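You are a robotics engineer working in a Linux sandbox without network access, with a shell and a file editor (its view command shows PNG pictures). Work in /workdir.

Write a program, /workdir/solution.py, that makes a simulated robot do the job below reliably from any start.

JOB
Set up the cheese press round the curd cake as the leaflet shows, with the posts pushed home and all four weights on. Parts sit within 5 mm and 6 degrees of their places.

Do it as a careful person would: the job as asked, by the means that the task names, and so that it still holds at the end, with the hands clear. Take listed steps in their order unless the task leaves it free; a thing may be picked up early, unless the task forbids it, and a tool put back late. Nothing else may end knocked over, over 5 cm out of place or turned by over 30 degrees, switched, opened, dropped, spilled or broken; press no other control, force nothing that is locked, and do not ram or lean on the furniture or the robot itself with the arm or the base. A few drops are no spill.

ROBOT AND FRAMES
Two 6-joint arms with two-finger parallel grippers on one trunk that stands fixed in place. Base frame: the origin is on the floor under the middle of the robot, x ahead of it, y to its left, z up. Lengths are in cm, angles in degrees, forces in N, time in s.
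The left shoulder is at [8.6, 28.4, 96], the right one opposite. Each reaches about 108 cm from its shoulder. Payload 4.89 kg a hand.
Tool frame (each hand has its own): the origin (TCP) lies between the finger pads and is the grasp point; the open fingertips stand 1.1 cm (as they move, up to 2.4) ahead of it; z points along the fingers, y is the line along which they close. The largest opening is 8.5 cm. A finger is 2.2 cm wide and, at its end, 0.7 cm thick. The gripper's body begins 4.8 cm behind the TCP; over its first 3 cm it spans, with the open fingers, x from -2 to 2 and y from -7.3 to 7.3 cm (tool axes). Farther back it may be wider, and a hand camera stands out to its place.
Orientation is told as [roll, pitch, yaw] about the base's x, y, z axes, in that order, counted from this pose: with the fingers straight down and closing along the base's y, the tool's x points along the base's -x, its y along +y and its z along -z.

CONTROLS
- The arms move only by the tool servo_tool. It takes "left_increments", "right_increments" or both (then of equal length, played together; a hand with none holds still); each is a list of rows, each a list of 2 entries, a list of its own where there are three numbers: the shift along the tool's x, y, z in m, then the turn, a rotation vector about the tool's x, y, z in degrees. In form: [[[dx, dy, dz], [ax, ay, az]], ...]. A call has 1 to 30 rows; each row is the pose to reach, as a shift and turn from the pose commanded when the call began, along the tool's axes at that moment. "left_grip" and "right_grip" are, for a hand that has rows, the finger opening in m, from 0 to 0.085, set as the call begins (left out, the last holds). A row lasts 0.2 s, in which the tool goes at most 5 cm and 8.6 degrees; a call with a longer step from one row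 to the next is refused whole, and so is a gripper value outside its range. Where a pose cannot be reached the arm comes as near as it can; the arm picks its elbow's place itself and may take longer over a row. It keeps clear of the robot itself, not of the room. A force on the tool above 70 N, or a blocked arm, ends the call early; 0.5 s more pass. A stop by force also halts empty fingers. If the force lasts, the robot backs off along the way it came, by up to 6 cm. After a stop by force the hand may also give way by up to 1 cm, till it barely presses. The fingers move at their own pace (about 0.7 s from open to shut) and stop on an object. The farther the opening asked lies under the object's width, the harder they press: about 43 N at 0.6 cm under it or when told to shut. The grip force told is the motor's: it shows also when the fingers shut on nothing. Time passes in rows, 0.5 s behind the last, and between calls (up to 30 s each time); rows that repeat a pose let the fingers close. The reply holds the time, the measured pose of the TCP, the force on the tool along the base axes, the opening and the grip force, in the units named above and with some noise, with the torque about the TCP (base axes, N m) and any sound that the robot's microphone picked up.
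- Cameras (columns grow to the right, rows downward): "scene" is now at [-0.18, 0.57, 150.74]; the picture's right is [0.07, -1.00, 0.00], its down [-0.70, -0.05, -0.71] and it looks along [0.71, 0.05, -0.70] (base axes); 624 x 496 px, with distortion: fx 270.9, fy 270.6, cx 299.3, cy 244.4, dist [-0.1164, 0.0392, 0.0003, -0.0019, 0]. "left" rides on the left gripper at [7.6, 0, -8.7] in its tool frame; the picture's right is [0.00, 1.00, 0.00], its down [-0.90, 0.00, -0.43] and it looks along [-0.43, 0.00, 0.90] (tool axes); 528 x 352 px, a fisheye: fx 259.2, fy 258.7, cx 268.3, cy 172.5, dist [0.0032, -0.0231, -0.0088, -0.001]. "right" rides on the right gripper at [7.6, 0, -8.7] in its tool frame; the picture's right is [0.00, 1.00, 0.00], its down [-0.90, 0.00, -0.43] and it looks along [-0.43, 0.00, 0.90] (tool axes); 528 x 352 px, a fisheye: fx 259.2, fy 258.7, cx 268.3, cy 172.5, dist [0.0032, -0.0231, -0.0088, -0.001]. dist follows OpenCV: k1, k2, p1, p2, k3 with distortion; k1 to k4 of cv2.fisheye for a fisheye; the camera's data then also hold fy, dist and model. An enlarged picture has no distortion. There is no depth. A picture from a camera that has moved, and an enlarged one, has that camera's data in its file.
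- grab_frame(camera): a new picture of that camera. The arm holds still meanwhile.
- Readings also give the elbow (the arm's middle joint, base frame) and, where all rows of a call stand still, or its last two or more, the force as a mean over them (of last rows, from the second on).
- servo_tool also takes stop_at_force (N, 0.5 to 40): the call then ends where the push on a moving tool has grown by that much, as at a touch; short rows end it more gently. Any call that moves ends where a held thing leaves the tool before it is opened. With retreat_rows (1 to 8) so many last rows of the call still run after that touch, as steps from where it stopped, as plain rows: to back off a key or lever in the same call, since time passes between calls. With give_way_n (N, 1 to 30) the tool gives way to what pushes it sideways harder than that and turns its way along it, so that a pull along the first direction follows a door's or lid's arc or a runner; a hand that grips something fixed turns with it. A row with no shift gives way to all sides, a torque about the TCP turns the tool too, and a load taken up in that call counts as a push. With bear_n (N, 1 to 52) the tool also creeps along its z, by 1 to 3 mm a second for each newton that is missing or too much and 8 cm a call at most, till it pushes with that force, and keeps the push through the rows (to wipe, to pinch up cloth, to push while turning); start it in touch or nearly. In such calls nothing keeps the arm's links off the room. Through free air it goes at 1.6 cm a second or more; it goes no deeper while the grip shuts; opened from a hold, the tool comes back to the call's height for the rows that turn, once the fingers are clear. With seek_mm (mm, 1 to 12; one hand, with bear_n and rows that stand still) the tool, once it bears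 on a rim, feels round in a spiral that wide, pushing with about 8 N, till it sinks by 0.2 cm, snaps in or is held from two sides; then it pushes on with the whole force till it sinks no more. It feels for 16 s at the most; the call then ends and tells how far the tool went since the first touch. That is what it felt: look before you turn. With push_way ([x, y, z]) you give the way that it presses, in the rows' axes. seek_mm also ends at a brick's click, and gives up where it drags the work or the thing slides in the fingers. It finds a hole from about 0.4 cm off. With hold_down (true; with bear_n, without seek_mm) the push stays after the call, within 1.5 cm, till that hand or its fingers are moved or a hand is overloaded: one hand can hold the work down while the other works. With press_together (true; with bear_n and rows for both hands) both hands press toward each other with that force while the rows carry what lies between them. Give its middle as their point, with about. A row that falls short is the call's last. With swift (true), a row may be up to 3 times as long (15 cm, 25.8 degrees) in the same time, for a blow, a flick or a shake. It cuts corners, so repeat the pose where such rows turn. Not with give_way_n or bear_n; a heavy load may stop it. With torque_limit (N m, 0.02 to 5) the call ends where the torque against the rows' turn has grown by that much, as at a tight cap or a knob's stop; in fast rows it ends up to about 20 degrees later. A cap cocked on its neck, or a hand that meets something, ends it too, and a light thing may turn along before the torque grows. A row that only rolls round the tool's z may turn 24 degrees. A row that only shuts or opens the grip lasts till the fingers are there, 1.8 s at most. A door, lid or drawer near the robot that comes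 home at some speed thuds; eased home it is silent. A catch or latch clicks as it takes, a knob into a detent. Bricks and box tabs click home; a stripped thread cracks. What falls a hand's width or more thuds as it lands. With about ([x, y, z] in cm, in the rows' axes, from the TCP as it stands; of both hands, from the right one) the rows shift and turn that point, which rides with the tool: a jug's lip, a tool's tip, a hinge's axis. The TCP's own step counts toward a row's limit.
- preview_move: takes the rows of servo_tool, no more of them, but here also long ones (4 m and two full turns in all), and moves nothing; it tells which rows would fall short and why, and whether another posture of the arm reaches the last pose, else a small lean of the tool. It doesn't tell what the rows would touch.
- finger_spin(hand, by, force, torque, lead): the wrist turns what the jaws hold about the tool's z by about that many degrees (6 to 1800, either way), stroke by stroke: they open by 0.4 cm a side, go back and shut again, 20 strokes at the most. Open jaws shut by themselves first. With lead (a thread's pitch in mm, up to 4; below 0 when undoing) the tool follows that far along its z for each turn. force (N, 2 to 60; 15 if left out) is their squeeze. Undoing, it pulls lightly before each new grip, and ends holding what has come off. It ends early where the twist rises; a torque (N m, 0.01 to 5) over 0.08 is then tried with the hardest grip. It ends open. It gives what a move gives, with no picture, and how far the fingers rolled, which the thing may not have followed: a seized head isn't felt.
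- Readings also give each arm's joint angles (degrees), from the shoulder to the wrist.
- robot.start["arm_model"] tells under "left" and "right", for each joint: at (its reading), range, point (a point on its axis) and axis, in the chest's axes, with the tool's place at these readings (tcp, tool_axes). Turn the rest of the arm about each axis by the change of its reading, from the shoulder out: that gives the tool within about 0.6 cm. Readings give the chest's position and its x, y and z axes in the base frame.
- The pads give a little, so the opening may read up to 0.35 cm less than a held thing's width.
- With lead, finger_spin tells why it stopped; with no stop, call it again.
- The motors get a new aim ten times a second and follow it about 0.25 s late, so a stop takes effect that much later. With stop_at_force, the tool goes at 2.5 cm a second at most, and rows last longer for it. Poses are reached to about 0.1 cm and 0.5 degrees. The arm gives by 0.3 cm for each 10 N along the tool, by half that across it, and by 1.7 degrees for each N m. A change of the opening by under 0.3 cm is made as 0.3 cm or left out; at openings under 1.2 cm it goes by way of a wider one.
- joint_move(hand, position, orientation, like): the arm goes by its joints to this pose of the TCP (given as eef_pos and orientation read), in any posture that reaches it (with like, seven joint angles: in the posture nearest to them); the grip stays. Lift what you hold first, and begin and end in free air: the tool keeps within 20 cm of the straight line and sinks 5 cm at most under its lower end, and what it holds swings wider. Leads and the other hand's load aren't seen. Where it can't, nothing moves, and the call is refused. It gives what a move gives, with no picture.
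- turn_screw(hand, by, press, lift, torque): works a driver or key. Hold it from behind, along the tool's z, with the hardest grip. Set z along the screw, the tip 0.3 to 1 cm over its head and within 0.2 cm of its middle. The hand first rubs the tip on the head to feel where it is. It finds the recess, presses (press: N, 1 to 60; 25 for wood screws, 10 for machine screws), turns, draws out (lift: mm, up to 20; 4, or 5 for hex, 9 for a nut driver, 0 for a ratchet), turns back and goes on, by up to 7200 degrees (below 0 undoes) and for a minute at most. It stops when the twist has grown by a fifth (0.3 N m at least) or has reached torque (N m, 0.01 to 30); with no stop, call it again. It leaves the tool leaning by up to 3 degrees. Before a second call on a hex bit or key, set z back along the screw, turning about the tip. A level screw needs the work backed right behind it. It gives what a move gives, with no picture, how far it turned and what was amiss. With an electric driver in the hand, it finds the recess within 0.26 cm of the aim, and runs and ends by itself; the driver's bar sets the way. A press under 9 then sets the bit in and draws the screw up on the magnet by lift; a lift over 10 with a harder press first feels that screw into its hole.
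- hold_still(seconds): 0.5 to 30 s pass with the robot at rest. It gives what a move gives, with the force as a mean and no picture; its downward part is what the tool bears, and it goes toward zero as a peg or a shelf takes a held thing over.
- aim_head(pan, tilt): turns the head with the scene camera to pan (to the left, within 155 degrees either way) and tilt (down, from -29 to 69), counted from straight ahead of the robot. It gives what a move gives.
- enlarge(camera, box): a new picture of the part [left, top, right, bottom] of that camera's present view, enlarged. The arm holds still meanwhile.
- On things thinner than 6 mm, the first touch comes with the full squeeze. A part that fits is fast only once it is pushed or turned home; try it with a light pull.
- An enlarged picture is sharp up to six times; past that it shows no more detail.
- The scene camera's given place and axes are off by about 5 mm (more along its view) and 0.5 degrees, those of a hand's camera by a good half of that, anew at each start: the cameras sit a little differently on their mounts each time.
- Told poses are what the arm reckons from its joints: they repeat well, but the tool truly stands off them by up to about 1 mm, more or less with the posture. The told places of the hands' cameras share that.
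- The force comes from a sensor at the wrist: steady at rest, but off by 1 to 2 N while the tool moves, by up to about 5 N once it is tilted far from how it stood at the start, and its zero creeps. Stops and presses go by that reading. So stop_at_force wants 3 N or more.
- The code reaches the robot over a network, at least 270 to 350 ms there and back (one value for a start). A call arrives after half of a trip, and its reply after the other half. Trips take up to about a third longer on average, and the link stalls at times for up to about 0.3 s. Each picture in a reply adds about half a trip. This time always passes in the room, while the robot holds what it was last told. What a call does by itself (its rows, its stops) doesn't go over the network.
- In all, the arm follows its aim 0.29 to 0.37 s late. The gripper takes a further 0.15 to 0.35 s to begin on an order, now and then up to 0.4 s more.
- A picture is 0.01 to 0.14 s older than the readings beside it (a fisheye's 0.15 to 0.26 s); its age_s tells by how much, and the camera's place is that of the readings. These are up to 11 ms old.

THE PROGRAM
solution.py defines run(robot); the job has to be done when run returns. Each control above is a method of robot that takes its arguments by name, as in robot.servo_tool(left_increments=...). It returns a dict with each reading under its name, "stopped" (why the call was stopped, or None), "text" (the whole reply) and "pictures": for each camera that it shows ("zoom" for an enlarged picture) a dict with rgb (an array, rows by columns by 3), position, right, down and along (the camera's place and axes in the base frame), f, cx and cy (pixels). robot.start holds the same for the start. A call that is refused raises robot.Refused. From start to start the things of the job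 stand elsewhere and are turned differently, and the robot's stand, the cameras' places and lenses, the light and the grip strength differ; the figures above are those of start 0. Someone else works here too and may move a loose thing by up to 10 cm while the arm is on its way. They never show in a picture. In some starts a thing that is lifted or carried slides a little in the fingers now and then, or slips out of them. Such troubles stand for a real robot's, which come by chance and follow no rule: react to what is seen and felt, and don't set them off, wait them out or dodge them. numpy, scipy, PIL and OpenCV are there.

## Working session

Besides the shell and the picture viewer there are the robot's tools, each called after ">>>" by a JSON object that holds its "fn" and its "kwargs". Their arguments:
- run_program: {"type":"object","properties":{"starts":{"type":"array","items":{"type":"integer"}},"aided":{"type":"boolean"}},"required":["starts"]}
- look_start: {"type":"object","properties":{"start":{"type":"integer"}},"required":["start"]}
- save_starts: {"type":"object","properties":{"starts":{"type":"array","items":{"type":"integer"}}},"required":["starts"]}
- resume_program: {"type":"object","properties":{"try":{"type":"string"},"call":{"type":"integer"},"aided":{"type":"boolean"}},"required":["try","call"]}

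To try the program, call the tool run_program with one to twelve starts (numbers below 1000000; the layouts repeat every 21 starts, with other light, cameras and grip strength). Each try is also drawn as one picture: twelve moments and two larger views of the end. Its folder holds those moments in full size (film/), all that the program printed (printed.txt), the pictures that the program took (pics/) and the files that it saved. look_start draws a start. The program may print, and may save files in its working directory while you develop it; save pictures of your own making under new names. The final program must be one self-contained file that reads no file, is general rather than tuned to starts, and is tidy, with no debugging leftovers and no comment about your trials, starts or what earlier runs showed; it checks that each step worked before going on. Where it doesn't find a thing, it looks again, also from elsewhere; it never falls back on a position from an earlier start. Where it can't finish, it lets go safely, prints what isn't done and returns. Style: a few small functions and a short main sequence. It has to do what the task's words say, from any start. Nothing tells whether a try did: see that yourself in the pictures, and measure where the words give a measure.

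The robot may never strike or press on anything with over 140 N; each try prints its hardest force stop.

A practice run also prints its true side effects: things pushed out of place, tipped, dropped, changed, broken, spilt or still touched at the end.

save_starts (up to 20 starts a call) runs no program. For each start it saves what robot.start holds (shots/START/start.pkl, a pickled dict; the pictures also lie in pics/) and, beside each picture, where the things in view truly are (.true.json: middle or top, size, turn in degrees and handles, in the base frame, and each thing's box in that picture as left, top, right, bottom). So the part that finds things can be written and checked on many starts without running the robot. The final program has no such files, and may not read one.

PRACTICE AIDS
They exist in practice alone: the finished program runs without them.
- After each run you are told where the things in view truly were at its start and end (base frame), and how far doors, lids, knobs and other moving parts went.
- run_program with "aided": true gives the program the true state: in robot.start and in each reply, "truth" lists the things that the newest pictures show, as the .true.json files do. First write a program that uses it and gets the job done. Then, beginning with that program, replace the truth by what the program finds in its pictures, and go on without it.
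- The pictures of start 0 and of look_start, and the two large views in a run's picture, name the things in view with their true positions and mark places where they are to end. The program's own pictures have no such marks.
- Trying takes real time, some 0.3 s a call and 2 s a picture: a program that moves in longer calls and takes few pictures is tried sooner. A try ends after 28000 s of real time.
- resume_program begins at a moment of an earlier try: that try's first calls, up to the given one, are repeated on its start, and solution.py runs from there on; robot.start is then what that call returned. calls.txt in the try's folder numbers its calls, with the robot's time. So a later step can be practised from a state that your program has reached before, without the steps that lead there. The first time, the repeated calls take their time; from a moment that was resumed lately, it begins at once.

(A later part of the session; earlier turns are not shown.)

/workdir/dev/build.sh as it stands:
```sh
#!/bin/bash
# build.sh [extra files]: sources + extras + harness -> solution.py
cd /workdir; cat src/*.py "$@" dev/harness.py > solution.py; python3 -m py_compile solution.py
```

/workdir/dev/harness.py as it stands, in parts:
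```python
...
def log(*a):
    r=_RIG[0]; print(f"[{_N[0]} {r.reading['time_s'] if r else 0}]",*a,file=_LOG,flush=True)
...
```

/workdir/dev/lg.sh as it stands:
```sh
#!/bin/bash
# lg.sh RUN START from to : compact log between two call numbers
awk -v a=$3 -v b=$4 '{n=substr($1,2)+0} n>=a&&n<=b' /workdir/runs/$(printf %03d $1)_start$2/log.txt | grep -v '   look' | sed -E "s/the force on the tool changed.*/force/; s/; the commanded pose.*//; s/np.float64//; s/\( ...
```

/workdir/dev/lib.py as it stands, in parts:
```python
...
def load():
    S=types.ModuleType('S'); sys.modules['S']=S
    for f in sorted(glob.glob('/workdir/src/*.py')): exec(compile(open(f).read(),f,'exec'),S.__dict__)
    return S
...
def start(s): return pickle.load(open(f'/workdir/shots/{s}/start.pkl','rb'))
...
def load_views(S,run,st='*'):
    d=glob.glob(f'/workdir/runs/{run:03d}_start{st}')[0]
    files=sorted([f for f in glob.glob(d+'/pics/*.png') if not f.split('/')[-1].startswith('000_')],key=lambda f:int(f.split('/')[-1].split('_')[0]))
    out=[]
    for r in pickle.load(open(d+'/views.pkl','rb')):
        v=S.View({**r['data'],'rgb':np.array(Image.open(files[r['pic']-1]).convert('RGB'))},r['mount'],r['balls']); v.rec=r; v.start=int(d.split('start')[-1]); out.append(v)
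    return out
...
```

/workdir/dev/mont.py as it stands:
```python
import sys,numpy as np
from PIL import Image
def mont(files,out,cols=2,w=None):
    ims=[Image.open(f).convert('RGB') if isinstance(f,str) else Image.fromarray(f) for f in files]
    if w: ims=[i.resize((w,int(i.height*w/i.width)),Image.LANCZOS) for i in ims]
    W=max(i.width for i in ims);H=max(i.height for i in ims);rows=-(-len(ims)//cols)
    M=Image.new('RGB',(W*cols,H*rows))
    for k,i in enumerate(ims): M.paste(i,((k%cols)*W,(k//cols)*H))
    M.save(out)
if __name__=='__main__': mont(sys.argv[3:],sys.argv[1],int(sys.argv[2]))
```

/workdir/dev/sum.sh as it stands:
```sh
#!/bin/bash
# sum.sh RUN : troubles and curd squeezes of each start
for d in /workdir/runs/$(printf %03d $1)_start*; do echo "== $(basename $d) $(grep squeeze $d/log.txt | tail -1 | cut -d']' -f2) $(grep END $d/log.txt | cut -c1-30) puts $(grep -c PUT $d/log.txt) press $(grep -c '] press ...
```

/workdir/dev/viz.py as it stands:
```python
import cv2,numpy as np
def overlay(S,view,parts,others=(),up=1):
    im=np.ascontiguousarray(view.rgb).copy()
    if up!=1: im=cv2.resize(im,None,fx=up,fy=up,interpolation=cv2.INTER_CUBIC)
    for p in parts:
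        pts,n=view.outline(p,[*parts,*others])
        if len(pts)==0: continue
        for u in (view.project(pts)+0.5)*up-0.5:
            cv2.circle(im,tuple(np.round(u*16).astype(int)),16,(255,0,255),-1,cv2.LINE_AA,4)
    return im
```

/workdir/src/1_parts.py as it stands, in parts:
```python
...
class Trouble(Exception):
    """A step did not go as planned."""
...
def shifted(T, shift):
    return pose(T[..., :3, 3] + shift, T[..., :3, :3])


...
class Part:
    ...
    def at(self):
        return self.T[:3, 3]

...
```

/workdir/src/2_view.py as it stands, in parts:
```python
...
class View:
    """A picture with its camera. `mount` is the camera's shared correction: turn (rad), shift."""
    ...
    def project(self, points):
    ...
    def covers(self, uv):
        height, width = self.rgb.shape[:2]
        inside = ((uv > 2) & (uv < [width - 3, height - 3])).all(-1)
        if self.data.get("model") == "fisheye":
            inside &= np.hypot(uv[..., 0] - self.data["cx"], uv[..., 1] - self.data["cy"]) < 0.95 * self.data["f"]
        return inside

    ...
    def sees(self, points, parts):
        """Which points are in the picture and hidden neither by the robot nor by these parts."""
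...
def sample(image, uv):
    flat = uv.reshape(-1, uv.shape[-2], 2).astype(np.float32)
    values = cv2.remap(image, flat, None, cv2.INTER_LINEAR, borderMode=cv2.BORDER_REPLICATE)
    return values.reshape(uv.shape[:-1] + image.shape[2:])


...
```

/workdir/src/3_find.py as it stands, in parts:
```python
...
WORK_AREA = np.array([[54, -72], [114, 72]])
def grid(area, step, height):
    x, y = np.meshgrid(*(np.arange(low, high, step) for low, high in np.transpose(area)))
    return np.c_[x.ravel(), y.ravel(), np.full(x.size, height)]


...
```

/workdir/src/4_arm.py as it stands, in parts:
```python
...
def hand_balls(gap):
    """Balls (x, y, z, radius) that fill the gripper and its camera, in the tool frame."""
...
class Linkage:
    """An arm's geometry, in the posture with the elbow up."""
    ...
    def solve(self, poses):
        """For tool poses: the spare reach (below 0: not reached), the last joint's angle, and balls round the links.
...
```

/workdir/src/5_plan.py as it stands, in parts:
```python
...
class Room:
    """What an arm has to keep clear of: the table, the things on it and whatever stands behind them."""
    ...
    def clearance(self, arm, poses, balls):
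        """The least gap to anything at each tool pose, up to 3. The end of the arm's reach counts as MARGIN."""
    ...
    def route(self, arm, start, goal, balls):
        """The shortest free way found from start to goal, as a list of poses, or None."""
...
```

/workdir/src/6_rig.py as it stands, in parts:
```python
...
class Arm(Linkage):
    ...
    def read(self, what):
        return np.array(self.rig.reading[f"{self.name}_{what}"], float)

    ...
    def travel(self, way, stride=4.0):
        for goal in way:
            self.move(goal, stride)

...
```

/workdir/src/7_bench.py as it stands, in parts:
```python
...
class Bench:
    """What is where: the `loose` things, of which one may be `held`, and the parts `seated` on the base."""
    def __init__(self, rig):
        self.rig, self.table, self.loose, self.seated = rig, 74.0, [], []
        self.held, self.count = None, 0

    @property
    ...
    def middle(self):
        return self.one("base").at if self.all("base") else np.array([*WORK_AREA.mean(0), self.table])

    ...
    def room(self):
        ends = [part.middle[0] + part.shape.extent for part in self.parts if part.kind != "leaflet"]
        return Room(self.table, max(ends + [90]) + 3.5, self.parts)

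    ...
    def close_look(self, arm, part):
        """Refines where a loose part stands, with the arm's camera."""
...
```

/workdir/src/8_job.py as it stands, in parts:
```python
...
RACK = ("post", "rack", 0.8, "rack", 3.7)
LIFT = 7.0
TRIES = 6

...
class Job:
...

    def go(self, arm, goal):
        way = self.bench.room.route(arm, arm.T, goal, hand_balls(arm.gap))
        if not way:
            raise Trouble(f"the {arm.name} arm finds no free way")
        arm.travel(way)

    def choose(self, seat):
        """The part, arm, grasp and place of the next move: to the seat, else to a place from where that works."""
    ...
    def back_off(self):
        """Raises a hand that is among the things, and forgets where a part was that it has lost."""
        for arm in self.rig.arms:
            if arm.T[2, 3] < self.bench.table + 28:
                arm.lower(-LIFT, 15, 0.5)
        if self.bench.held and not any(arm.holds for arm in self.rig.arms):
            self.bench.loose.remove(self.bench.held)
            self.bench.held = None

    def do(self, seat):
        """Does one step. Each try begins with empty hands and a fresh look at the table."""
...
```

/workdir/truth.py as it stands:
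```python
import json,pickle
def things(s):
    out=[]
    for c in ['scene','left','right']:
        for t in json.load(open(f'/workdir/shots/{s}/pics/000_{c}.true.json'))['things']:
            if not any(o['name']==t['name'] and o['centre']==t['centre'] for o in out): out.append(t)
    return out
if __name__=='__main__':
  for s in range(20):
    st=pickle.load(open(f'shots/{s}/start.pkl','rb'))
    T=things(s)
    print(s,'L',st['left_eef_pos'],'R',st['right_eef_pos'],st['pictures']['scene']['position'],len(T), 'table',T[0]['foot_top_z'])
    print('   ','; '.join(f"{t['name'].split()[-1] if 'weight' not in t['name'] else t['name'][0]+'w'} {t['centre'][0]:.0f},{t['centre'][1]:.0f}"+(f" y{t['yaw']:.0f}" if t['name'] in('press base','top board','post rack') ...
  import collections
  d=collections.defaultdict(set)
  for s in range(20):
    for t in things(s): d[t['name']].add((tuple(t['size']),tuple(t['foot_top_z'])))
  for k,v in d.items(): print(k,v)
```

View /workdir/pics/m.png

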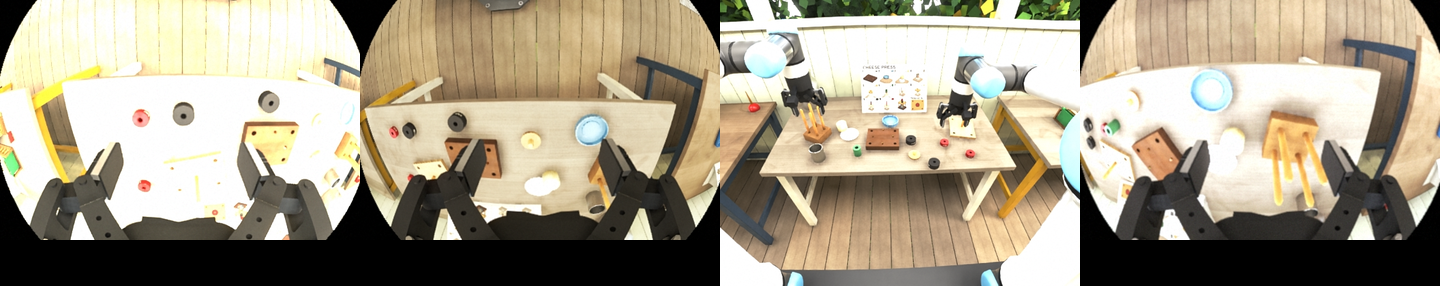

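>>> {"fn": "save_starts", "kwargs": {"starts": [126,127,128,129,130,131,132,133,134,135,136,137,138,139,140,141,142,143,144,145]}}

```text
shots/126: start.pkl, pics/000_scene.true.json, pics/000_right.true.json, pics/000_left.true.json
shots/127: start.pkl, pics/000_scene.true.json, pics/000_right.true.json, pics/000_left.true.json
shots/128: start.pkl, pics/000_scene.true.json, pics/000_right.true.json, pics/000_left.true.json
shots/129: start.pkl, pics/000_scene.true.json, pics/000_right.true.json, pics/000_left.true.json
shots/130: start.pkl, pics/000_scene.true.json, pics/000_right.true.json, pics/000_left.true.json
shots/131: start.pkl, pics/000_scene.true.json, pics/000_right.true.json, pics/000_left.true.json
shots/132: start.pkl, pics/000_scene.true.json, pics/000_right.true.json, pics/000_left.true.json
shots/133: start.pkl, pics/000_scene.true.json, pics/000_right.true.json, pics/000_left.true.json
shots/134: start.pkl, pics/000_scene.true.json, pics/000_right.true.json, pics/000_left.true.json
shots/135: start.pkl, pics/000_scene.true.json, pics/000_right.true.json, pics/000_left.true.json
shots/136: start.pkl, pics/000_scene.true.json, pics/000_right.true.json, pics/000_left.true.json
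shots/137: start.pkl, pics/000_scene.true.json, pics/000_right.true.json, pics/000_left.true.json
shots/138: start.pkl, pics/000_scene.true.json, pics/000_right.true.json, pics/000_left.true.json
shots/139: start.pkl, pics/000_scene.true.json, pics/000_right.true.json, pics/000_left.true.json
shots/140: start.pkl, pics/000_scene.true.json, pics/000_right.true.json, pics/000_left.true.json
shots/141: start.pkl, pics/000_scene.true.json, pics/000_right.true.json, pics/000_left.true.json
shots/142: start.pkl, pics/000_scene.true.json, pics/000_right.true.json, pics/000_left.true.json
shots/143: start.pkl, pics/000_scene.true.json, pics/000_right.true.json, pics/000_left.true.json
shots/144: start.pkl, pics/000_scene.true.json, pics/000_right.true.json, pics/000_left.true.json
shots/145: start.pkl, pics/000_scene.true.json, pics/000_right.true.json, pics/000_left.true.json
```

>>> {"fn": "save_starts", "kwargs": {"starts": [147,148,149,150,151,152,153,154,155,156,157,158,159,160,161,162,163,164,165,166]}}

```text
shots/147: start.pkl, pics/000_scene.true.json, pics/000_right.true.json, pics/000_left.true.json
shots/148: start.pkl, pics/000_scene.true.json, pics/000_right.true.json, pics/000_left.true.json
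shots/149: start.pkl, pics/000_scene.true.json, pics/000_right.true.json, pics/000_left.true.json
shots/150: start.pkl, pics/000_scene.true.json, pics/000_right.true.json, pics/000_left.true.json
shots/151: start.pkl, pics/000_scene.true.json, pics/000_right.true.json, pics/000_left.true.json
shots/152: start.pkl, pics/000_scene.true.json, pics/000_right.true.json, pics/000_left.true.json
shots/153: start.pkl, pics/000_scene.true.json, pics/000_right.true.json, pics/000_left.true.json
shots/154: start.pkl, pics/000_scene.true.json, pics/000_right.true.json, pics/000_left.true.json
shots/155: start.pkl, pics/000_scene.true.json, pics/000_right.true.json, pics/000_left.true.json
shots/156: start.pkl, pics/000_scene.true.json, pics/000_right.true.json, pics/000_left.true.json
shots/157: start.pkl, pics/000_scene.true.json, pics/000_right.true.json, pics/000_left.true.json
shots/158: start.pkl, pics/000_scene.true.json, pics/000_right.true.json, pics/000_left.true.json
shots/159: start.pkl, pics/000_scene.true.json, pics/000_right.true.json, pics/000_left.true.json
shots/160: start.pkl, pics/000_scene.true.json, pics/000_right.true.json, pics/000_left.true.json
shots/161: start.pkl, pics/000_scene.true.json, pics/000_right.true.json, pics/000_left.true.json
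shots/162: start.pkl, pics/000_scene.true.json, pics/000_right.true.json, pics/000_left.true.json
shots/163: start.pkl, pics/000_scene.true.json, pics/000_right.true.json, pics/000_left.true.json
shots/164: start.pkl, pics/000_scene.true.json, pics/000_right.true.json, pics/000_left.true.json
shots/165: start.pkl, pics/000_scene.true.json, pics/000_right.true.json, pics/000_left.true.json
shots/166: start.pkl, pics/000_scene.true.json, pics/000_right.true.json, pics/000_left.true.json
```

>>> {"fn": "save_starts", "kwargs": {"starts": [168,169,170,171,172,173,174,175,176,177,178,179,180,181,182,183,184,185,186,187]}}

```text
shots/168: start.pkl, pics/000_scene.true.json, pics/000_right.true.json, pics/000_left.true.json
shots/169: start.pkl, pics/000_scene.true.json, pics/000_right.true.json, pics/000_left.true.json
shots/170: start.pkl, pics/000_scene.true.json, pics/000_right.true.json, pics/000_left.true.json
shots/171: start.pkl, pics/000_scene.true.json, pics/000_right.true.json, pics/000_left.true.json
shots/172: start.pkl, pics/000_scene.true.json, pics/000_right.true.json, pics/000_left.true.json
shots/173: start.pkl, pics/000_scene.true.json, pics/000_right.true.json, pics/000_left.true.json
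shots/174: start.pkl, pics/000_scene.true.json, pics/000_right.true.json, pics/000_left.true.json
shots/175: start.pkl, pics/000_scene.true.json, pics/000_right.true.json, pics/000_left.true.json
shots/176: start.pkl, pics/000_scene.true.json, pics/000_right.true.json, pics/000_left.true.json
shots/177: start.pkl, pics/000_scene.true.json, pics/000_right.true.json, pics/000_left.true.json
shots/178: start.pkl, pics/000_scene.true.json, pics/000_right.true.json, pics/000_left.true.json
shots/179: start.pkl, pics/000_scene.true.json, pics/000_right.true.json, pics/000_left.true.json
shots/180: start.pkl, pics/000_scene.true.json, pics/000_right.true.json, pics/000_left.true.json
shots/181: start.pkl, pics/000_scene.true.json, pics/000_right.true.json, pics/000_left.true.json
shots/182: start.pkl, pics/000_scene.true.json, pics/000_right.true.json, pics/000_left.true.json
shots/183: start.pkl, pics/000_scene.true.json, pics/000_right.true.json, pics/000_left.true.json
shots/184: start.pkl, pics/000_scene.true.json, pics/000_right.true.json, pics/000_left.true.json
shots/185: start.pkl, pics/000_scene.true.json, pics/000_right.true.json, pics/000_left.true.json
shots/186: start.pkl, pics/000_scene.true.json, pics/000_right.true.json, pics/000_left.true.json
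shots/187: start.pkl, pics/000_scene.true.json, pics/000_right.true.json, pics/000_left.true.json
```

>>> {"fn": "save_starts", "kwargs": {"starts": [189,190,191,192,193,194,195,196,197,198,199,200,201,202,203,204,205,206,207,208]}}

```text
shots/189: start.pkl, pics/000_scene.true.json, pics/000_right.true.json, pics/000_left.true.json
shots/190: start.pkl, pics/000_scene.true.json, pics/000_right.true.json, pics/000_left.true.json
shots/191: start.pkl, pics/000_scene.true.json, pics/000_right.true.json, pics/000_left.true.json
shots/192: start.pkl, pics/000_scene.true.json, pics/000_right.true.json, pics/000_left.true.json
shots/193: start.pkl, pics/000_scene.true.json, pics/000_right.true.json, pics/000_left.true.json
shots/194: start.pkl, pics/000_scene.true.json, pics/000_right.true.json, pics/000_left.true.json
shots/195: start.pkl, pics/000_scene.true.json, pics/000_right.true.json, pics/000_left.true.json
shots/196: start.pkl, pics/000_scene.true.json, pics/000_right.true.json, pics/000_left.true.json
shots/197: start.pkl, pics/000_scene.true.json, pics/000_right.true.json, pics/000_left.true.json
shots/198: start.pkl, pics/000_scene.true.json, pics/000_right.true.json, pics/000_left.true.json
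shots/199: start.pkl, pics/000_scene.true.json, pics/000_right.true.json, pics/000_left.true.json
shots/200: start.pkl, pics/000_scene.true.json, pics/000_right.true.json, pics/000_left.true.json
shots/201: start.pkl, pics/000_scene.true.json, pics/000_right.true.json, pics/000_left.true.json
shots/202: start.pkl, pics/000_scene.true.json, pics/000_right.true.json, pics/000_left.true.json
shots/203: start.pkl, pics/000_scene.true.json, pics/000_right.true.json, pics/000_left.true.json
shots/204: start.pkl, pics/000_scene.true.json, pics/000_right.true.json, pics/000_left.true.json
shots/205: start.pkl, pics/000_scene.true.json, pics/000_right.true.json, pics/000_left.true.json
shots/206: start.pkl, pics/000_scene.true.json, pics/000_right.true.json, pics/000_left.true.json
shots/207: start.pkl, pics/000_scene.true.json, pics/000_right.true.json, pics/000_left.true.json
shots/208: start.pkl, pics/000_scene.true.json, pics/000_right.true.json, pics/000_left.true.json
```

>>> {"fn": "save_starts", "kwargs": {"starts": [210,211,212,213,214,215,216,217,218,219,220,221,222,223,224,225,226,227,228,229]}}

```text
shots/210: start.pkl, pics/000_scene.true.json, pics/000_right.true.json, pics/000_left.true.json
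shots/211: start.pkl, pics/000_scene.true.json, pics/000_right.true.json, pics/000_left.true.json
shots/212: start.pkl, pics/000_scene.true.json, pics/000_right.true.json, pics/000_left.true.json
shots/213: start.pkl, pics/000_scene.true.json, pics/000_right.true.json, pics/000_left.true.json
shots/214: start.pkl, pics/000_scene.true.json, pics/000_right.true.json, pics/000_left.true.json
shots/215: start.pkl, pics/000_scene.true.json, pics/000_right.true.json, pics/000_left.true.json
shots/216: start.pkl, pics/000_scene.true.json, pics/000_right.true.json, pics/000_left.true.json
shots/217: start.pkl, pics/000_scene.true.json, pics/000_right.true.json, pics/000_left.true.json
shots/218: start.pkl, pics/000_scene.true.json, pics/000_right.true.json, pics/000_left.true.json
shots/219: start.pkl, pics/000_scene.true.json, pics/000_right.true.json, pics/000_left.true.json
shots/220: start.pkl, pics/000_scene.true.json, pics/000_right.true.json, pics/000_left.true.json
shots/221: start.pkl, pics/000_scene.true.json, pics/000_right.true.json, pics/000_left.true.json
shots/222: start.pkl, pics/000_scene.true.json, pics/000_right.true.json, pics/000_left.true.json
shots/223: start.pkl, pics/000_scene.true.json, pics/000_right.true.json, pics/000_left.true.json
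shots/224: start.pkl, pics/000_scene.true.json, pics/000_right.true.json, pics/000_left.true.json
shots/225: start.pkl, pics/000_scene.true.json, pics/000_right.true.json, pics/000_left.true.json
shots/226: start.pkl, pics/000_scene.true.json, pics/000_right.true.json, pics/000_left.true.json
shots/227: start.pkl, pics/000_scene.true.json, pics/000_right.true.json, pics/000_left.true.json
shots/228: start.pkl, pics/000_scene.true.json, pics/000_right.true.json, pics/000_left.true.json
shots/229: start.pkl, pics/000_scene.true.json, pics/000_right.true.json, pics/000_left.true.json
```

>>> {"fn": "save_starts", "kwargs": {"starts": [231,232,233,234,235,236,237,238,239,240,241,242,243,244,245,246,247,248,249,250]}}

```text
shots/231: start.pkl, pics/000_scene.true.json, pics/000_right.true.json, pics/000_left.true.json
shots/232: start.pkl, pics/000_scene.true.json, pics/000_right.true.json, pics/000_left.true.json
shots/233: start.pkl, pics/000_scene.true.json, pics/000_right.true.json, pics/000_left.true.json
shots/234: start.pkl, pics/000_scene.true.json, pics/000_right.true.json, pics/000_left.true.json
shots/235: start.pkl, pics/000_scene.true.json, pics/000_right.true.json, pics/000_left.true.json
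shots/236: start.pkl, pics/000_scene.true.json, pics/000_right.true.json, pics/000_left.true.json
shots/237: start.pkl, pics/000_scene.true.json, pics/000_right.true.json, pics/000_left.true.json
shots/238: start.pkl, pics/000_scene.true.json, pics/000_right.true.json, pics/000_left.true.json
shots/239: start.pkl, pics/000_scene.true.json, pics/000_right.true.json, pics/000_left.true.json
shots/240: start.pkl, pics/000_scene.true.json, pics/000_right.true.json, pics/000_left.true.json
shots/241: start.pkl, pics/000_scene.true.json, pics/000_right.true.json, pics/000_left.true.json
shots/242: start.pkl, pics/000_scene.true.json, pics/000_right.true.json, pics/000_left.true.json
shots/243: start.pkl, pics/000_scene.true.json, pics/000_right.true.json, pics/000_left.true.json
shots/244: start.pkl, pics/000_scene.true.json, pics/000_right.true.json, pics/000_left.true.json
shots/245: start.pkl, pics/000_scene.true.json, pics/000_right.true.json, pics/000_left.true.json
shots/246: start.pkl, pics/000_scene.true.json, pics/000_right.true.json, pics/000_left.true.json
shots/247: start.pkl, pics/000_scene.true.json, pics/000_right.true.json, pics/000_left.true.json
shots/248: start.pkl, pics/000_scene.true.json, pics/000_right.true.json, pics/000_left.true.json
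shots/249: start.pkl, pics/000_scene.true.json, pics/000_right.true.json, pics/000_left.true.json
shots/250: start.pkl, pics/000_scene.true.json, pics/000_right.true.json, pics/000_left.true.json
```

```bash
cd /workdir; cat > dev/expo.py <<'E'
from lib import *
import os
S=load(); rows=[]
def stats(p):
    v=S.View(p,np.zeros(6),np.zeros((0,4))); P=S.grid([[62,-50],[100,50]],1.5,74); uv=v.project(P); uv=uv[v.covers(uv)]
    c=S.sample(v.rgb,uv).astype(float); k=c.mean(1)>np.percentile(c.mean(1),35); m=np.median(c[k],0)
    g=v.rgb.astype(np.float32); noise=np.median(np.abs(S.sample(g-cv2.GaussianBlur(g,(0,0),1.2),uv)[k]))
    gg=g.mean(2); e=[np.hypot(*np.gradient(cv2.GaussianBlur(gg,(0,0),s))) for s in (0.3,2)]; top=e[1]>np.percentile(e[1],98)
    return [m.mean(),np.mean(c.min(1)>248),np.log(m[0]/m[2]),np.log(m[1]**2/m[0]/m[2]),noise,np.percentile(e[0][top],80)/np.percentile(e[1][top],80)]
ss=sorted(int(d) for d in os.listdir('shots'))
A=np.array([[stats(start(s)['pictures'][c]) for c in ('scene','left','right')] for s in ss]); ss=np.array(ss); print(len(ss))
for j,n in enumerate(('bright','sat','warm','green','noise','sharp')):
    for i,c in enumerate('SLR'):
        o=np.argsort(A[:,i,j]); f=lambda o:' '.join(f"{ss[k]}:{A[k,i,j]:.3g}" for k in o)
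        print(n,c,'' if n in('sat','noise') else 'lo '+f(o[:3]),f'| {np.median(A[:,i,j]):.3g} |','' if n=='sharp' else 'hi '+f(o[::-1][:7 if n=='sat' else 3]))
E
python3 dev/expo.py
```

```text
160
bright S lo 243:102 189:104 239:107 | 146 | hi 118:229 212:197 135:185
bright L lo 189:107 206:113 143:122 | 188 | hi 3:252 161:251 126:243
bright R lo 210:155 243:157 172:159 | 199 | hi 153:250 179:249 196:244
sat S  | 0 | hi 118:0.0264 208:0.0235 233:0.0207 225:0.0201 135:0.0201 212:0.0195 145:0.0195
sat L  | 0.000953 | hi 3:0.31 161:0.289 126:0.0892 153:0.0641 130:0.0629 225:0.0487 155:0.0352
sat R  | 0.000885 | hi 153:0.189 179:0.179 175:0.0726 126:0.0677 165:0.0676 111:0.06 196:0.0535
warm S lo 250:0.0667 233:0.0818 10:0.0882 | 0.299 | hi 217:0.506 210:0.491 160:0.485
warm L lo 3:0.0199 161:0.032 174:0.0353 | 0.203 | hi 206:0.916 143:0.799 198:0.783
warm R lo 108:-0.0204 9:-0.00905 118:0.0104 | 0.142 | hi 220:0.34 197:0.324 241:0.321
green S lo 233:0.00711 173:0.00764 180:0.00917 | 0.0963 | hi 1:0.17 203:0.159 245:0.157
green L lo 9:-0.0488 16:0.00445 3:0.012 | 0.0791 | hi 189:0.318 198:0.249 248:0.242
green R lo 9:2.05e-05 233:0.000521 151:0.0051 | 0.0758 | hi 226:0.222 197:0.188 124:0.142
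noise S  | 1.46 | hi 163:2.09 215:2.05 213:2.03
noise L  | 1.22 | hi 131:2.47 168:2.4 231:2.27
noise R  | 1.07 | hi 11:1.64 183:1.64 173:1.6
sharp S lo 120:2.2 154:2.25 218:2.27 | 2.59 | 
sharp L lo 141:1.67 210:1.71 203:1.78 | 2.32 | 
sharp R lo 17:1.8 206:1.84 162:1.84 | 2.42 | 
```

```bash
cd /workdir; dev/build.sh
```

```text
(no output)
```

>>> {"fn": "run_program", "kwargs": {"starts": [118,161,153,179,243,189]}}

```text
start 118: the program ran to its end; ended at 1399 s after 658 calls; force stops 0; side effects: none; picture: runs/050_start118/film.png
truly, at the start (base frame, cm): press base middle [81.0, 3.2, 76.0], turned -92.0 degrees; whey pan middle [97.8, -1.2, 75.0], turned 54.0 degrees; curd cake middle [91.6, 27.3, 76.9], turned 6.0 degrees; cheese mould middle [69.3, 36.2, 77.7], turned 83.0 degrees; follower middle [69.4, -12.9, 75.8], turned 9.0 degrees; pusher block middle [71.6, 16.4, 76.5], turned 9.0 degrees; top board middle [90.5, -43.9, 80.1], turned 169.0 degrees; large weight middle [79.9, -12.1, 75.4], turned 114.0 degrees; large weight middle [62.8, -21.9, 75.4], turned 5.0 degrees; small weight middle [68.8, -42.3, 75.0], turned -103.0 degrees; small weight middle [77.6, -30.4, 75.0], turned -96.0 degrees; press post middle [84.7, 44.5, 84.4], turned -117.0 degrees; press post middle [90.0, 41.8, 84.4], turned -117.0 degrees; press post middle [82.0, 39.1, 84.4], turned -117.0 degrees; press post middle [87.3, 36.4, 84.4], turned -117.0 degrees; post rack middle [86.0, 40.4, 76.2], turned -117.0 degrees
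truly, at the end (base frame, cm): press base middle [81.0, 3.2, 76.0], turned -92.0 degrees; whey pan middle [81.1, 3.3, 78.2], turned 61.0 degrees; curd cake middle [81.0, 3.2, 80.4], turned -28.0 degrees; cheese mould middle [81.1, 3.2, 81.3], turned 57.0 degrees; follower middle [81.0, 3.2, 84.7], turned 19.0 degrees; pusher block middle [81.0, 3.2, 86.6], turned 2.0 degrees; top board middle [81.1, 3.3, 95.2], turned -92.0 degrees; large weight middle [81.0, 3.3, 94.8], turned 124.0 degrees; large weight middle [81.1, 3.3, 92.0], turned 26.0 degrees; small weight middle [81.2, 3.2, 97.2], turned -69.0 degrees; small weight middle [81.2, 3.3, 99.3], turned -74.0 degrees; press post middle [85.9, -3.6, 84.6], turned -153.0 degrees; press post middle [75.7, -3.2, 84.6], turned -155.0 degrees; press post middle [86.4, 9.6, 84.6], turned -134.0 degrees; press post middle [76.2, 10.0, 84.6], turned -140.0 degrees
Trouble with the curd: the curd is not where it was seen.
The cheese press is set up.

start 161: the program ran to its end; ended at 1526 s after 661 calls; force stops 0; side effects: none; picture: runs/050_start161/film.png
truly, at the start (base frame, cm): press base middle [91.6, -14.0, 76.0], turned -133.0 degrees; whey pan middle [71.3, 26.0, 75.0], turned -69.0 degrees; curd cake middle [88.8, 11.7, 76.9], turned -41.0 degrees; cheese mould middle [101.9, 22.0, 77.7], turned 105.0 degrees; follower middle [71.0, 6.6, 75.8], turned -12.0 degrees; pusher block middle [72.8, -8.8, 76.5], turned 34.0 degrees; top board middle [89.5, -38.0, 80.1], turned 12.0 degrees; large weight middle [72.6, -24.3, 75.4], turned -61.0 degrees; large weight middle [68.7, -37.3, 75.4], turned -145.0 degrees; small weight middle [90.9, -58.3, 75.0], turned -8.0 degrees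; small weight middle [70.5, -52.7, 75.0], turned -48.0 degrees; press post middle [84.0, 32.0, 84.4], turned -90.0 degrees; press post middle [90.0, 32.0, 84.4], turned -90.0 degrees; press post middle [84.0, 26.0, 84.4], turned -90.0 degrees; press post middle [90.0, 26.0, 84.4], turned -90.0 degrees
truly, at the end (base frame, cm): press base middle [91.6, -14.0, 76.0], turned -133.0 degrees; whey pan middle [91.6, -14.0, 78.2], turned -100.0 degrees; curd cake middle [91.5, -14.0, 80.4], turned -48.0 degrees; cheese mould middle [91.6, -14.1, 81.3], turned 109.0 degrees; follower middle [91.7, -14.2, 84.7], turned -32.0 degrees; pusher block middle [91.7, -14.2, 86.6], turned 27.0 degrees; top board middle [91.6, -13.9, 95.2], turned 46.0 degrees; large weight middle [91.6, -13.9, 94.8], turned -57.0 degrees; large weight middle [91.6, -13.9, 92.0], turned -128.0 degrees; small weight middle [91.5, -13.9, 99.3], turned 21.0 degrees; small weight middle [91.6, -14.0, 97.2], turned -7.0 degrees; press post middle [99.8, -12.7, 84.6], turned -98.0 degrees; press post middle [90.7, -22.3, 84.6], turned -110.0 degrees; press post middle [92.4, -5.7, 84.6], turned -109.0 degrees; press post middle [83.3, -15.2, 84.6], turned -116.0 degrees
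Trouble with the pan: the right arm did not get to its goal: stopped in row 6 (right hand): the held thing left the tool; the commanded pose is now the measured one.
The cheese press is set up.

start 153: the program ran to its end; ended at 1729 s after 725 calls; force stops 0; side effects: none; picture: runs/050_start153/film.png
truly, at the start (base frame, cm): press base middle [86.4, -7.8, 76.0], turned 95.0 degrees; whey pan middle [68.2, 0.4, 75.0], turned -25.0 degrees; curd cake middle [104.2, 7.5, 76.9], turned 108.0 degrees; cheese mould middle [75.8, 12.9, 77.7], turned -159.0 degrees; follower middle [68.1, 32.0, 75.8], turned -26.0 degrees; pusher block middle [66.3, -21.5, 76.5], turned -37.0 degrees; top board middle [82.0, -33.8, 80.1], turned -170.0 degrees; large weight middle [66.0, -31.5, 75.4], turned -166.0 degrees; large weight middle [68.3, -54.2, 75.4], turned 80.0 degrees; small weight middle [76.7, -57.5, 75.0], turned -167.0 degrees; small weight middle [85.7, -56.1, 75.0], turned 165.0 degrees; press post middle [85.6, 33.8, 84.4], turned -126.0 degrees; press post middle [90.4, 30.3, 84.4], turned -126.0 degrees; press post middle [82.0, 29.0, 84.4], turned -126.0 degrees; press post middle [86.9, 25.4, 84.4], turned -126.0 degrees
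truly, at the end (base frame, cm): press base middle [86.4, -7.8, 76.0], turned 95.0 degrees; whey pan middle [86.4, -7.7, 78.2], turned -26.0 degrees; curd cake middle [86.4, -7.6, 80.4], turned 113.0 degrees; cheese mould middle [86.4, -7.7, 81.3], turned -171.0 degrees; follower middle [86.3, -7.8, 84.7], turned -57.0 degrees; pusher block middle [86.3, -7.8, 86.6], turned -32.0 degrees; top board middle [86.4, -7.8, 95.2], turned -85.0 degrees; large weight middle [86.4, -7.7, 92.0], turned -149.0 degrees; large weight middle [86.4, -7.9, 94.8], turned 121.0 degrees; small weight middle [86.3, -7.8, 97.2], turned -126.0 degrees; small weight middle [86.3, -7.8, 99.3], turned -159.0 degrees; press post middle [90.9, -0.7, 84.6], turned -151.0 degrees; press post middle [80.7, -1.6, 84.6], turned -151.0 degrees; press post middle [92.1, -13.9, 84.6], turned -157.0 degrees; press post middle [81.9, -14.8, 84.6], turned -149.0 degrees
Trouble with the pan: the hand met something on its way down to the pan.
Trouble with the board: the right arm did not get to its goal: stopped in row 6 (right hand): the held thing left the tool; the commanded pose is now the measured one.
The cheese press is set up.

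start 179: the program ran to its end; ended at 1977 s after 813 calls; force stops 0; side effects: none; picture: runs/050_start179/film.png
truly, at the start (base frame, cm): press base middle [81.0, -5.0, 76.0], turned -90.0 degrees; whey pan middle [66.0, 2.7, 75.0], turned -12.0 degrees; curd cake middle [94.4, 11.7, 76.5], turned -52.0 degrees; cheese mould middle [68.6, 28.7, 77.7], turned -59.0 degrees; follower middle [96.4, -9.7, 75.8], turned 139.0 degrees; pusher block middle [70.0, -41.8, 76.5], turned -65.0 degrees; top board middle [94.4, -29.1, 80.1], turned 90.0 degrees; large weight middle [73.4, -25.5, 75.4], turned 115.0 degrees; large weight middle [80.3, -39.7, 75.4], turned 162.0 degrees; small weight middle [96.8, -46.0, 75.0], turned 144.0 degrees; small weight middle [82.5, -29.2, 75.0], turned -3.0 degrees; press post middle [82.4, 38.3, 84.4], turned -71.0 degrees; press post middle [88.0, 40.3, 84.4], turned -71.0 degrees; press post middle [84.3, 32.6, 84.4], turned -71.0 degrees; press post middle [90.0, 34.6, 84.4], turned -71.0 degrees
truly, at the end (base frame, cm): press base middle [81.0, -5.0, 76.0], turned -90.0 degrees; whey pan middle [81.0, -5.1, 78.2], turned -26.0 degrees; cheese mould middle [81.0, -5.1, 81.3], turned -83.0 degrees; follower middle [81.1, -5.1, 84.7], turned 150.0 degrees; pusher block middle [81.2, -5.1, 86.6], turned 89.0 degrees; top board middle [81.1, -5.0, 95.2], turned 90.0 degrees; large weight middle [81.1, -5.0, 92.0], turned 127.0 degrees; large weight middle [81.1, -5.0, 94.8], turned -177.0 degrees; small weight middle [81.1, -5.0, 99.3], turned 175.0 degrees; small weight middle [81.1, -5.1, 97.2], turned -24.0 degrees; press post middle [86.1, -11.6, 84.6], turned -108.0 degrees; press post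 middle [75.9, -11.6, 84.6], turned -108.0 degrees; press post middle [86.1, 1.6, 84.6], turned -91.0 degrees; press post middle [75.9, 1.6, 84.6], turned -93.0 degrees
Trouble with the follower: the right arm did not get to its goal: stopped in row 7 (right hand): the held thing left the tool; the commanded pose is now the measured one.
Trouble with the follower: the right arm did not get to its goal: stopped in row 7 (right hand): the held thing left the tool; the commanded pose is now the measured one.
Trouble with the block: the right arm did not get to its goal: stopped in row 8 (right hand): the held thing left the tool; the commanded pose is now the measured one.
Trouble with the small weight: the right arm did not get to its goal: stopped in row 9 (right hand): the held thing left the tool; the commanded pose is now the measured one.
The cheese press is set up.

start 243: the program ran to its end; ended at 1411 s after 641 calls; force stops 0; side effects: none; picture: runs/050_start243/film.png
truly, at the start (base frame, cm): press base middle [81.6, -0.5, 76.0], turned -90.0 degrees; whey pan middle [65.6, 19.3, 75.0], turned -2.0 degrees; curd cake middle [64.9, 30.0, 76.5], turned 99.0 degrees; cheese mould middle [74.4, 30.5, 77.7], turned 172.0 degrees; follower middle [66.2, 4.7, 75.8], turned 129.0 degrees; pusher block middle [68.7, -13.2, 76.5], turned 105.0 degrees; top board middle [83.2, -25.2, 80.1], turned -90.0 degrees; large weight middle [66.1, -28.2, 75.4], turned -133.0 degrees; large weight middle [100.7, -41.5, 75.4], turned -69.0 degrees; small weight middle [66.1, -42.7, 75.0], turned 87.0 degrees; small weight middle [74.5, -43.0, 75.0], turned 72.0 degrees; press post middle [85.9, 33.7, 84.4], turned -84.0 degrees; press post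 middle [91.9, 34.3, 84.4], turned -84.0 degrees; press post middle [86.6, 27.7, 84.4], turned -84.0 degrees; press post middle [92.5, 28.3, 84.4], turned -84.0 degrees
truly, at the end (base frame, cm): press base middle [81.6, -0.5, 76.0], turned -90.0 degrees; whey pan middle [81.6, -0.5, 78.2], turned -16.0 degrees; curd cake middle [81.6, -0.5, 80.4], turned 80.0 degrees; cheese mould middle [81.6, -0.6, 81.3], turned 153.0 degrees; follower middle [81.6, -0.6, 84.7], turned 124.0 degrees; pusher block middle [81.7, -0.5, 86.6], turned 118.0 degrees; top board middle [81.6, -0.6, 95.2], turned -90.0 degrees; large weight middle [81.5, -0.6, 92.0], turned -110.0 degrees; large weight middle [81.6, -0.6, 94.8], turned -40.0 degrees; small weight middle [81.5, -0.6, 97.2], turned 118.0 degrees; small weight middle [81.5, -0.6, 99.3], turned 102.0 degrees; press post middle [86.7, 6.0, 84.6], turned -102.0 degrees; press post middle [76.5, 6.1, 84.6], turned -105.0 degrees; press post middle [86.6, -7.2, 84.6], turned -109.0 degrees; press post middle [76.4, -7.1, 84.6], turned -109.0 degrees
Trouble with the curd: the curd is not where it was seen.
The cheese press is set up.

start 189: the program ran to its end; ended at 377 s after 160 calls; force stops 0; side effects: none; picture: runs/050_start189/film.png
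truly, at the start (base frame, cm): press base middle [85.9, 7.6, 76.0], turned -91.0 degrees; whey pan middle [71.5, 29.2, 75.0], turned 86.0 degrees; curd cake middle [96.9, 38.0, 76.5], turned -106.0 degrees; cheese mould middle [104.2, 57.2, 77.7], turned 101.0 degrees; follower middle [66.3, 10.0, 75.8], turned 15.0 degrees; pusher block middle [72.1, 18.4, 76.5], turned 69.0 degrees; top board middle [91.0, -18.4, 80.1], turned -86.0 degrees; large weight middle [68.7, -14.9, 75.4], turned -170.0 degrees; large weight middle [80.0, -33.8, 75.4], turned 74.0 degrees; small weight middle [74.0, -0.1, 75.0], turned -96.0 degrees; small weight middle [65.4, -2.4, 75.0], turned 80.0 degrees; press post middle [77.6, 50.5, 84.4], turned -125.0 degrees; press post middle [82.5, 47.0, 84.4], turned -125.0 degrees; press post middle [74.1, 45.6, 84.4], turned -125.0 degrees; press post middle [79.0, 42.1, 84.4], turned -125.0 degrees
truly, at the end (base frame, cm): press base middle [85.9, 7.6, 76.0], turned -91.0 degrees; whey pan middle [85.9, 7.7, 78.2], turned 66.0 degrees; curd cake middle [85.9, 7.7, 80.4], turned -148.0 degrees; cheese mould middle [100.2, 52.3, 77.4], turned 139.0 degrees; follower middle [66.3, 10.0, 75.8], turned 15.0 degrees; pusher block middle [72.1, 18.4, 76.5], turned 69.0 degrees; top board middle [91.0, -18.4, 80.1], turned -86.0 degrees; large weight middle [68.7, -14.9, 75.4], turned -170.0 degrees; large weight middle [80.0, -33.8, 75.4], turned 74.0 degrees; small weight middle [74.0, -0.1, 75.0], turned -96.0 degrees; small weight middle [65.4, -2.4, 75.0], turned 80.0 degrees; press post middle [77.6, 50.5, 84.4], turned -125.0 degrees; press post middle [82.5, 47.0, 84.4], turned -125.0 degrees; press post middle [74.1, 45.6, 84.4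], turned -125.0 degrees; press post middle [79.0, 42.1, 84.4], turned -125.0 degrees; whey can middle [120.0, 58.0, 87.7], turned -90.0 degrees
Trouble with the mould: the left arm did not get to its goal: stopped in row 9 (left hand): the held thing left the tool; the commanded pose is now the measured one.
Trouble with the mould: the left arm finds no free way.
Trouble with the mould: the left arm finds no free way.
Trouble with the mould: the left arm finds no free way.
Trouble with the mould: the left arm finds no free way.
Trouble with the mould: the left arm finds no free way.
Stopped: the left arm finds no free way.
Not done: mould, follower, block, post, post, post, post, board, large weight, large weight, small weight, small weight.
```

```bash
cd /workdir; dev/sum.sh 50 150 | grep -v least | grep -v "no free way"; dev/lg.sh 50 189 140 156 210
```

```text
== 050_start118  squeeze 4.96 2.12 [658 1396.3] END cpu 121.97874 puts 14 press 42
[83 221.2] STEP curd [91.24 27.01 74.38] left 39 LYING 10
[87 234.1] TROUBLE the curd is not where it was seen
[126 347.8] sought heights [('curd', [97.5, 32.4, 76.5], 2, 0.95)] MISSING [] 2
== 050_start153  squeeze 4.59 2.2 [725 1726.5] END cpu 151.12038 puts 15 press 42
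[51 180.8] TROUBLE the hand met something on its way down to the pan
[91 307.9] sought heights [('pan', [67.7, -5.3, 75.0], 0, 0.87)] MISSING [] 14
[496 1158.5] TROUBLE the right arm  6 (right hand): the held thing left the tool
[534 1272.1] sought heights [('board', [82.6, -31.9, 80.2], 0, 0.94)] MISSING [] 26
== 050_start161  squeeze 4.96 2.68 [661 1522.9] END cpu 107.41451 puts 15 press 42
[56 182.8] TROUBLE the right arm  6 (right hand): the held thing left the tool
[95 301.8] sought heights [('pan', [74.0, 20.7, 74.9], 0, 0.92)] MISSING [] 4
[131 372.6] STEP curd [88.5  11.38 74.43] right 39 LYING 10
== 050_start179  squeeze 5.04 2.12 [813 1974.8] END cpu 129.42719 puts 15 press 42
[178 415.6] TROUBLE the right arm  7 (right hand): the held thing left the tool
[218 541.0] sought heights [('follower', [96.4, -9.4, 75.7], 2, 0.9)] MISSING [] 15
[231 588.6] TROUBLE the right arm  7 (right hand): the held thing left the tool
[271 714.1] sought heights [('follower', [96.3, -9.2, 75.8], 2, 0.91)] MISSING [] 13
[319 834.2] TROUBLE the right arm  8 (right hand): the held thing left the tool
[359 957.9] sought heights [('block', [73.1, -45.1, 75.7], 90, 0.94)] MISSING [] 3
[359 957.9] STEP block [ 74.05 -47.44  75.7 ] right 53 LYING 90
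[697 1685.2] TROUBLE the right arm  9 (right hand): the held thing left the tool
[737 1809.8] sought heights [('small weight', [82.3, -17.9, 74.9], 3, 0.96)] MISSING [] 2
== 050_start189  squeeze 4.95 2.5 [160 374.7] END cpu 63.9269296 puts 2 press 6
[152 362.8] TROUBLE the left arm  9 (left hand): the held thing left the tool
[155 374.7] TROUBLE the mould could not be put in its place
== 050_start243  squeeze 5.04 1.9 [641 1408.1] END cpu 104.75050 puts 14 press 42
[86 236.3] TROUBLE the curd is not where it was seen
[125 350.9] sought heights [('curd', [64.9, 24.4, 76.5], 1, 0.93)] MISSING [] 6
[140 338.3] . l 20 [43.97, 48.0, 111.96] [0.3, -0.2, 169.4] F [-0.6, -0.6, 0.2] gap 8.51 0.1 
[141 339.9] . l 3 [43.97, 48.0, 111.96] [0.3, -0.2, 169.3] F [-0.6, -0.52, 0.14] gap 8.51 0.0 {g: 0.0842} 
[142 344.9] . l 20 [103.69, 57.14, 87.66] [-0.3, 38.9, 155.7] F [-1.5, 0.4, 0.4] gap 8.51 0.1 
[143 344.9] close_look mould [ 0.18 0.05 -0.03] mould ev80
[144 346.9] . l 2 [103.8, 57.26, 87.55] [-0.3, 38.9, 155.7] F [-1.1, 0.4, 0.5] gap 8.51 0.1 
[145 348.2] . l 2 [103.78, 57.11, 87.46] [-0.4, 38.9, 155.7] F [-0.9, 0.4, 0.6] gap 8.51 0.0 
[146 353.0] . l 19 [103.83, 57.12, 80.07] [-0.4, 38.9, 155.7] F [-1.2, 0.3, 0.7] gap 8.51 0.1 {'saf': 6} 
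[147 353.0] close_look mould [-0.03 0.1 -0.06] mould ev81
[148 354.9] . l 2 [103.8, 57.2, 79.96] [-0.4, 38.9, 155.7] F [-1.1, 0.3, 0.6] gap 8.51 0.1 
[149 356.3] . l 2 [103.7, 57.31, 80.07] [-0.4, 38.9, 155.7] F [-1.2, 0.1, 0.3] gap 8.51 0.0 
[150 357.7] . l 2 [103.8, 57.31, 79.96] [-0.3, 38.9, 155.7] F [-1.3, 0.2, 0.9] gap 8.51 0.0 
[151 360.3] . l 3 [103.8, 57.31, 79.98] [-0.4, 39.0, 155.6] F [-1.28, 0.09, 0.75] gap 6.6 21.3 {g: 0.0602} 
[152 362.8] . l 10 [103.75, 57.3, 87.29] [-0.5, 39.0, 155.6] F [-1.2, 0.1, 0.2] gap 6.05 0.0 ['stopped in row 9 : the held thing left the tool
[152 362.8] TROUBLE the left arm did not get to its goal: stopped in row 9 : the held thing left the tool
[153 366.8] . l 15 [103.79, 57.3, 94.28] [-0.5, 39.0, 155.6] F [-1.2, 0.1, 0.6] gap 6.05 0.1 {'saf': 15} 
[153 366.8] TROUBLE the left arm finds no free way
[154 370.7] . l 15 [103.78, 57.32, 101.27] [-0.5, 39.0, 155.6] F [-1.4, 0.0, 0.8] gap 6.05 0.0 {'saf': 15} 
[154 370.7] TROUBLE the left arm finds no free way
[155 374.7] . l 15 [103.75, 57.31, 108.31] [-0.5, 39.0, 155.6] F [-1.3, 0.2, 0.3] gap 6.05 0.1 {'saf': 15} 
[155 374.7] TROUBLE the left arm finds no free way
[155 374.7] TROUBLE the left arm finds no free way
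[155 374.7] TROUBLE the left arm finds no free way
[155 374.7] TROUBLE the mould could not be put in its place
[155 374.7] TROUBLE the left arm finds no free way
[155 374.7] TROUBLE the left arm finds no free way
```

```bash
cd /workdir; cat > /tmp/r.py <<'E'
import sys; sys.path.insert(0,'/workdir/dev')
from lib import *
S=load(); vs=load_views(S,50,189); v=[v for v in vs if v.rec['tag'].startswith('close_look')][-1]
st=start(189); arm=S.Linkage(st['arm_model']['left'],np.array(st['chest position']))
ps=[S.Part(k,T) for k,T in v.rec['parts']]; T0=v.rec['tools']['left'][0]; print(arm.roll_limit)
b=S.Bench(None); b.table=73.9; b.loose=[p for p in ps if p.kind!='mould']; room=b.room; print(room.back)
for dz in (0,7,14,21,28):
    T=S.shifted(T0,dz*S.UP); sp,roll,c,r=arm.solve(T[None]); print(dz,sp,roll,room.clearance(arm,T[None],S.hand_balls(6.05)))
E
python3 /tmp/r.py
```

```text
175.0
105.8079112420772
0 [4.64] [-139.9] [-1.22]
7 [4.49] [-139.9] [-1.22]
14 [3.72] [-139.9] [-1.22]
21 [2.33] [-139.9] [-1.22]
28 [0.35] [-139.9] [-1.22]
```

```bash
cd /workdir; python3 - <<'E'
def sub(f,a,b):
    s=open(f).read(); assert s.count(a)==1,(f,a,s.count(a)); open(f,'w').write(s.replace(a,b))
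sub('src/7_bench.py','''        self.held, self.count = None, 0
''','''        self.held, self.count, self.back = None, 0, WORK_AREA[:, 0].mean()
''')
sub('src/7_bench.py','''        ends = [part.middle[0] + part.shape.extent for part in self.parts if part.kind != "leaflet"]
        return Room(self.table, max(ends + [90]) + 3.5, self.parts)''','''        """The table counts as free a little beyond the farthest part that has been seen on it."""
        ends = [part.middle[0] + part.shape.extent for part in self.parts if part.kind != "leaflet"]
        self.back = max(ends + [self.back])
        return Room(self.table, self.back + 3.5, self.parts)''')
sub('src/8_job.py','''    def go(self, arm, goal):
        way = self.bench.room.route(arm, arm.T, goal, hand_balls(arm.gap))
        if not way:
            raise Trouble(f"the {arm.name} arm finds no free way")
        arm.travel(way)
''','''    def go(self, arm, goal):
        """Takes an empty hand round the things to the goal; high above them the straight way will do."""
        way = self.bench.room.route(arm, arm.T, goal, hand_balls(arm.gap))
        if not way and min(arm.T[2, 3], goal[2, 3]) < self.bench.table + HIGH:
            raise Trouble(f"the {arm.name} arm finds no free way")
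        arm.travel(way or [goal])
''')
sub('src/8_job.py','LIFT = 7.0\n','LIFT, HIGH = 7.0, 32.0\n')
sub('src/8_job.py','self.bench.table + 28:','self.bench.table + HIGH:')
E
cat > dev/btest.py <<'E'
from lib import *
import collections
# close looks of earlier runs, with the picture blown out to the given table level
S=load(); res=collections.defaultdict(list); level=float(sys.argv[1])
class R: pass
for d in sorted(glob.glob('runs/04[12]_*')):
    run,st=int(d[5:8]),int(d.split('start')[1]); vs=load_views(S,run,st)
    if st==38: continue
    P=S.grid([[62,-50],[100,50]],1.5,74)
    gain={c:level/np.median([np.median(S.sample(v.rgb,v.project(P[v.sees(P,[])]))) for v in vs[:11] if v.rec['camera']==c]) for c in('left','right')}
    for v in vs:
        if not v.rec['tag'].startswith('close_look'): continue
        ps=[S.Part(k,T) for k,T in v.rec['parts']]; tool=v.rec['tools'][v.rec['camera']][0]
        p=min((p for p in ps if p.kind in S.GRIPS),key=lambda p:np.linalg.norm(p.at[:2]-tool[:2,3])-3*(p.kind=='pan'))
        T=p.T.copy(); out=[]
        for g in (1,gain[v.rec['camera']]):
            w=S.View({**v.data,'rgb':np.clip(v.rgb*g,0,254).astype(np.uint8)},v.mount,v.robot_balls)
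            b=S.Bench(R()); b.rig.look=lambda *a:w; b.loose=list(ps); p.T=T.copy(); a=R(); a.name='x'
            try: b.close_look(a,p); out.append(p.middle)
            except S.Trouble: out.append(None)
        if out[0] is not None: res[p.kind].append(np.nan if out[1] is None else np.linalg.norm(out[1]-out[0]))
        else: res['moved'].append(np.nan if out[1] is None else 0)
for k,e in res.items():
    e=np.array(e); print(k,len(e),'refuted',np.isnan(e).sum(),'err',np.nanpercentile(np.r_[e,0],[50,90,100]))
E
python3 dev/btest.py 300
```

```text
pan 27 refuted 0 err [0.01 0.03 0.06]
curd 26 refuted 1 err [0.01 0.03 0.23]
mould 26 refuted 0 err [0.01 0.01 0.02]
follower 27 refuted 0 err [0.   0.01 0.01]
block 26 refuted 0 err [0.   0.01 0.01]
post 104 refuted 0 err [0.   0.   0.01]
board 28 refuted 0 err [0.01 0.01 0.02]
large weight 52 refuted 0 err [0.   0.   0.01]
small weight 55 refuted 0 err [0.   0.01 0.02]
moved 3 refuted 3 err [0. 0. 0.]
```

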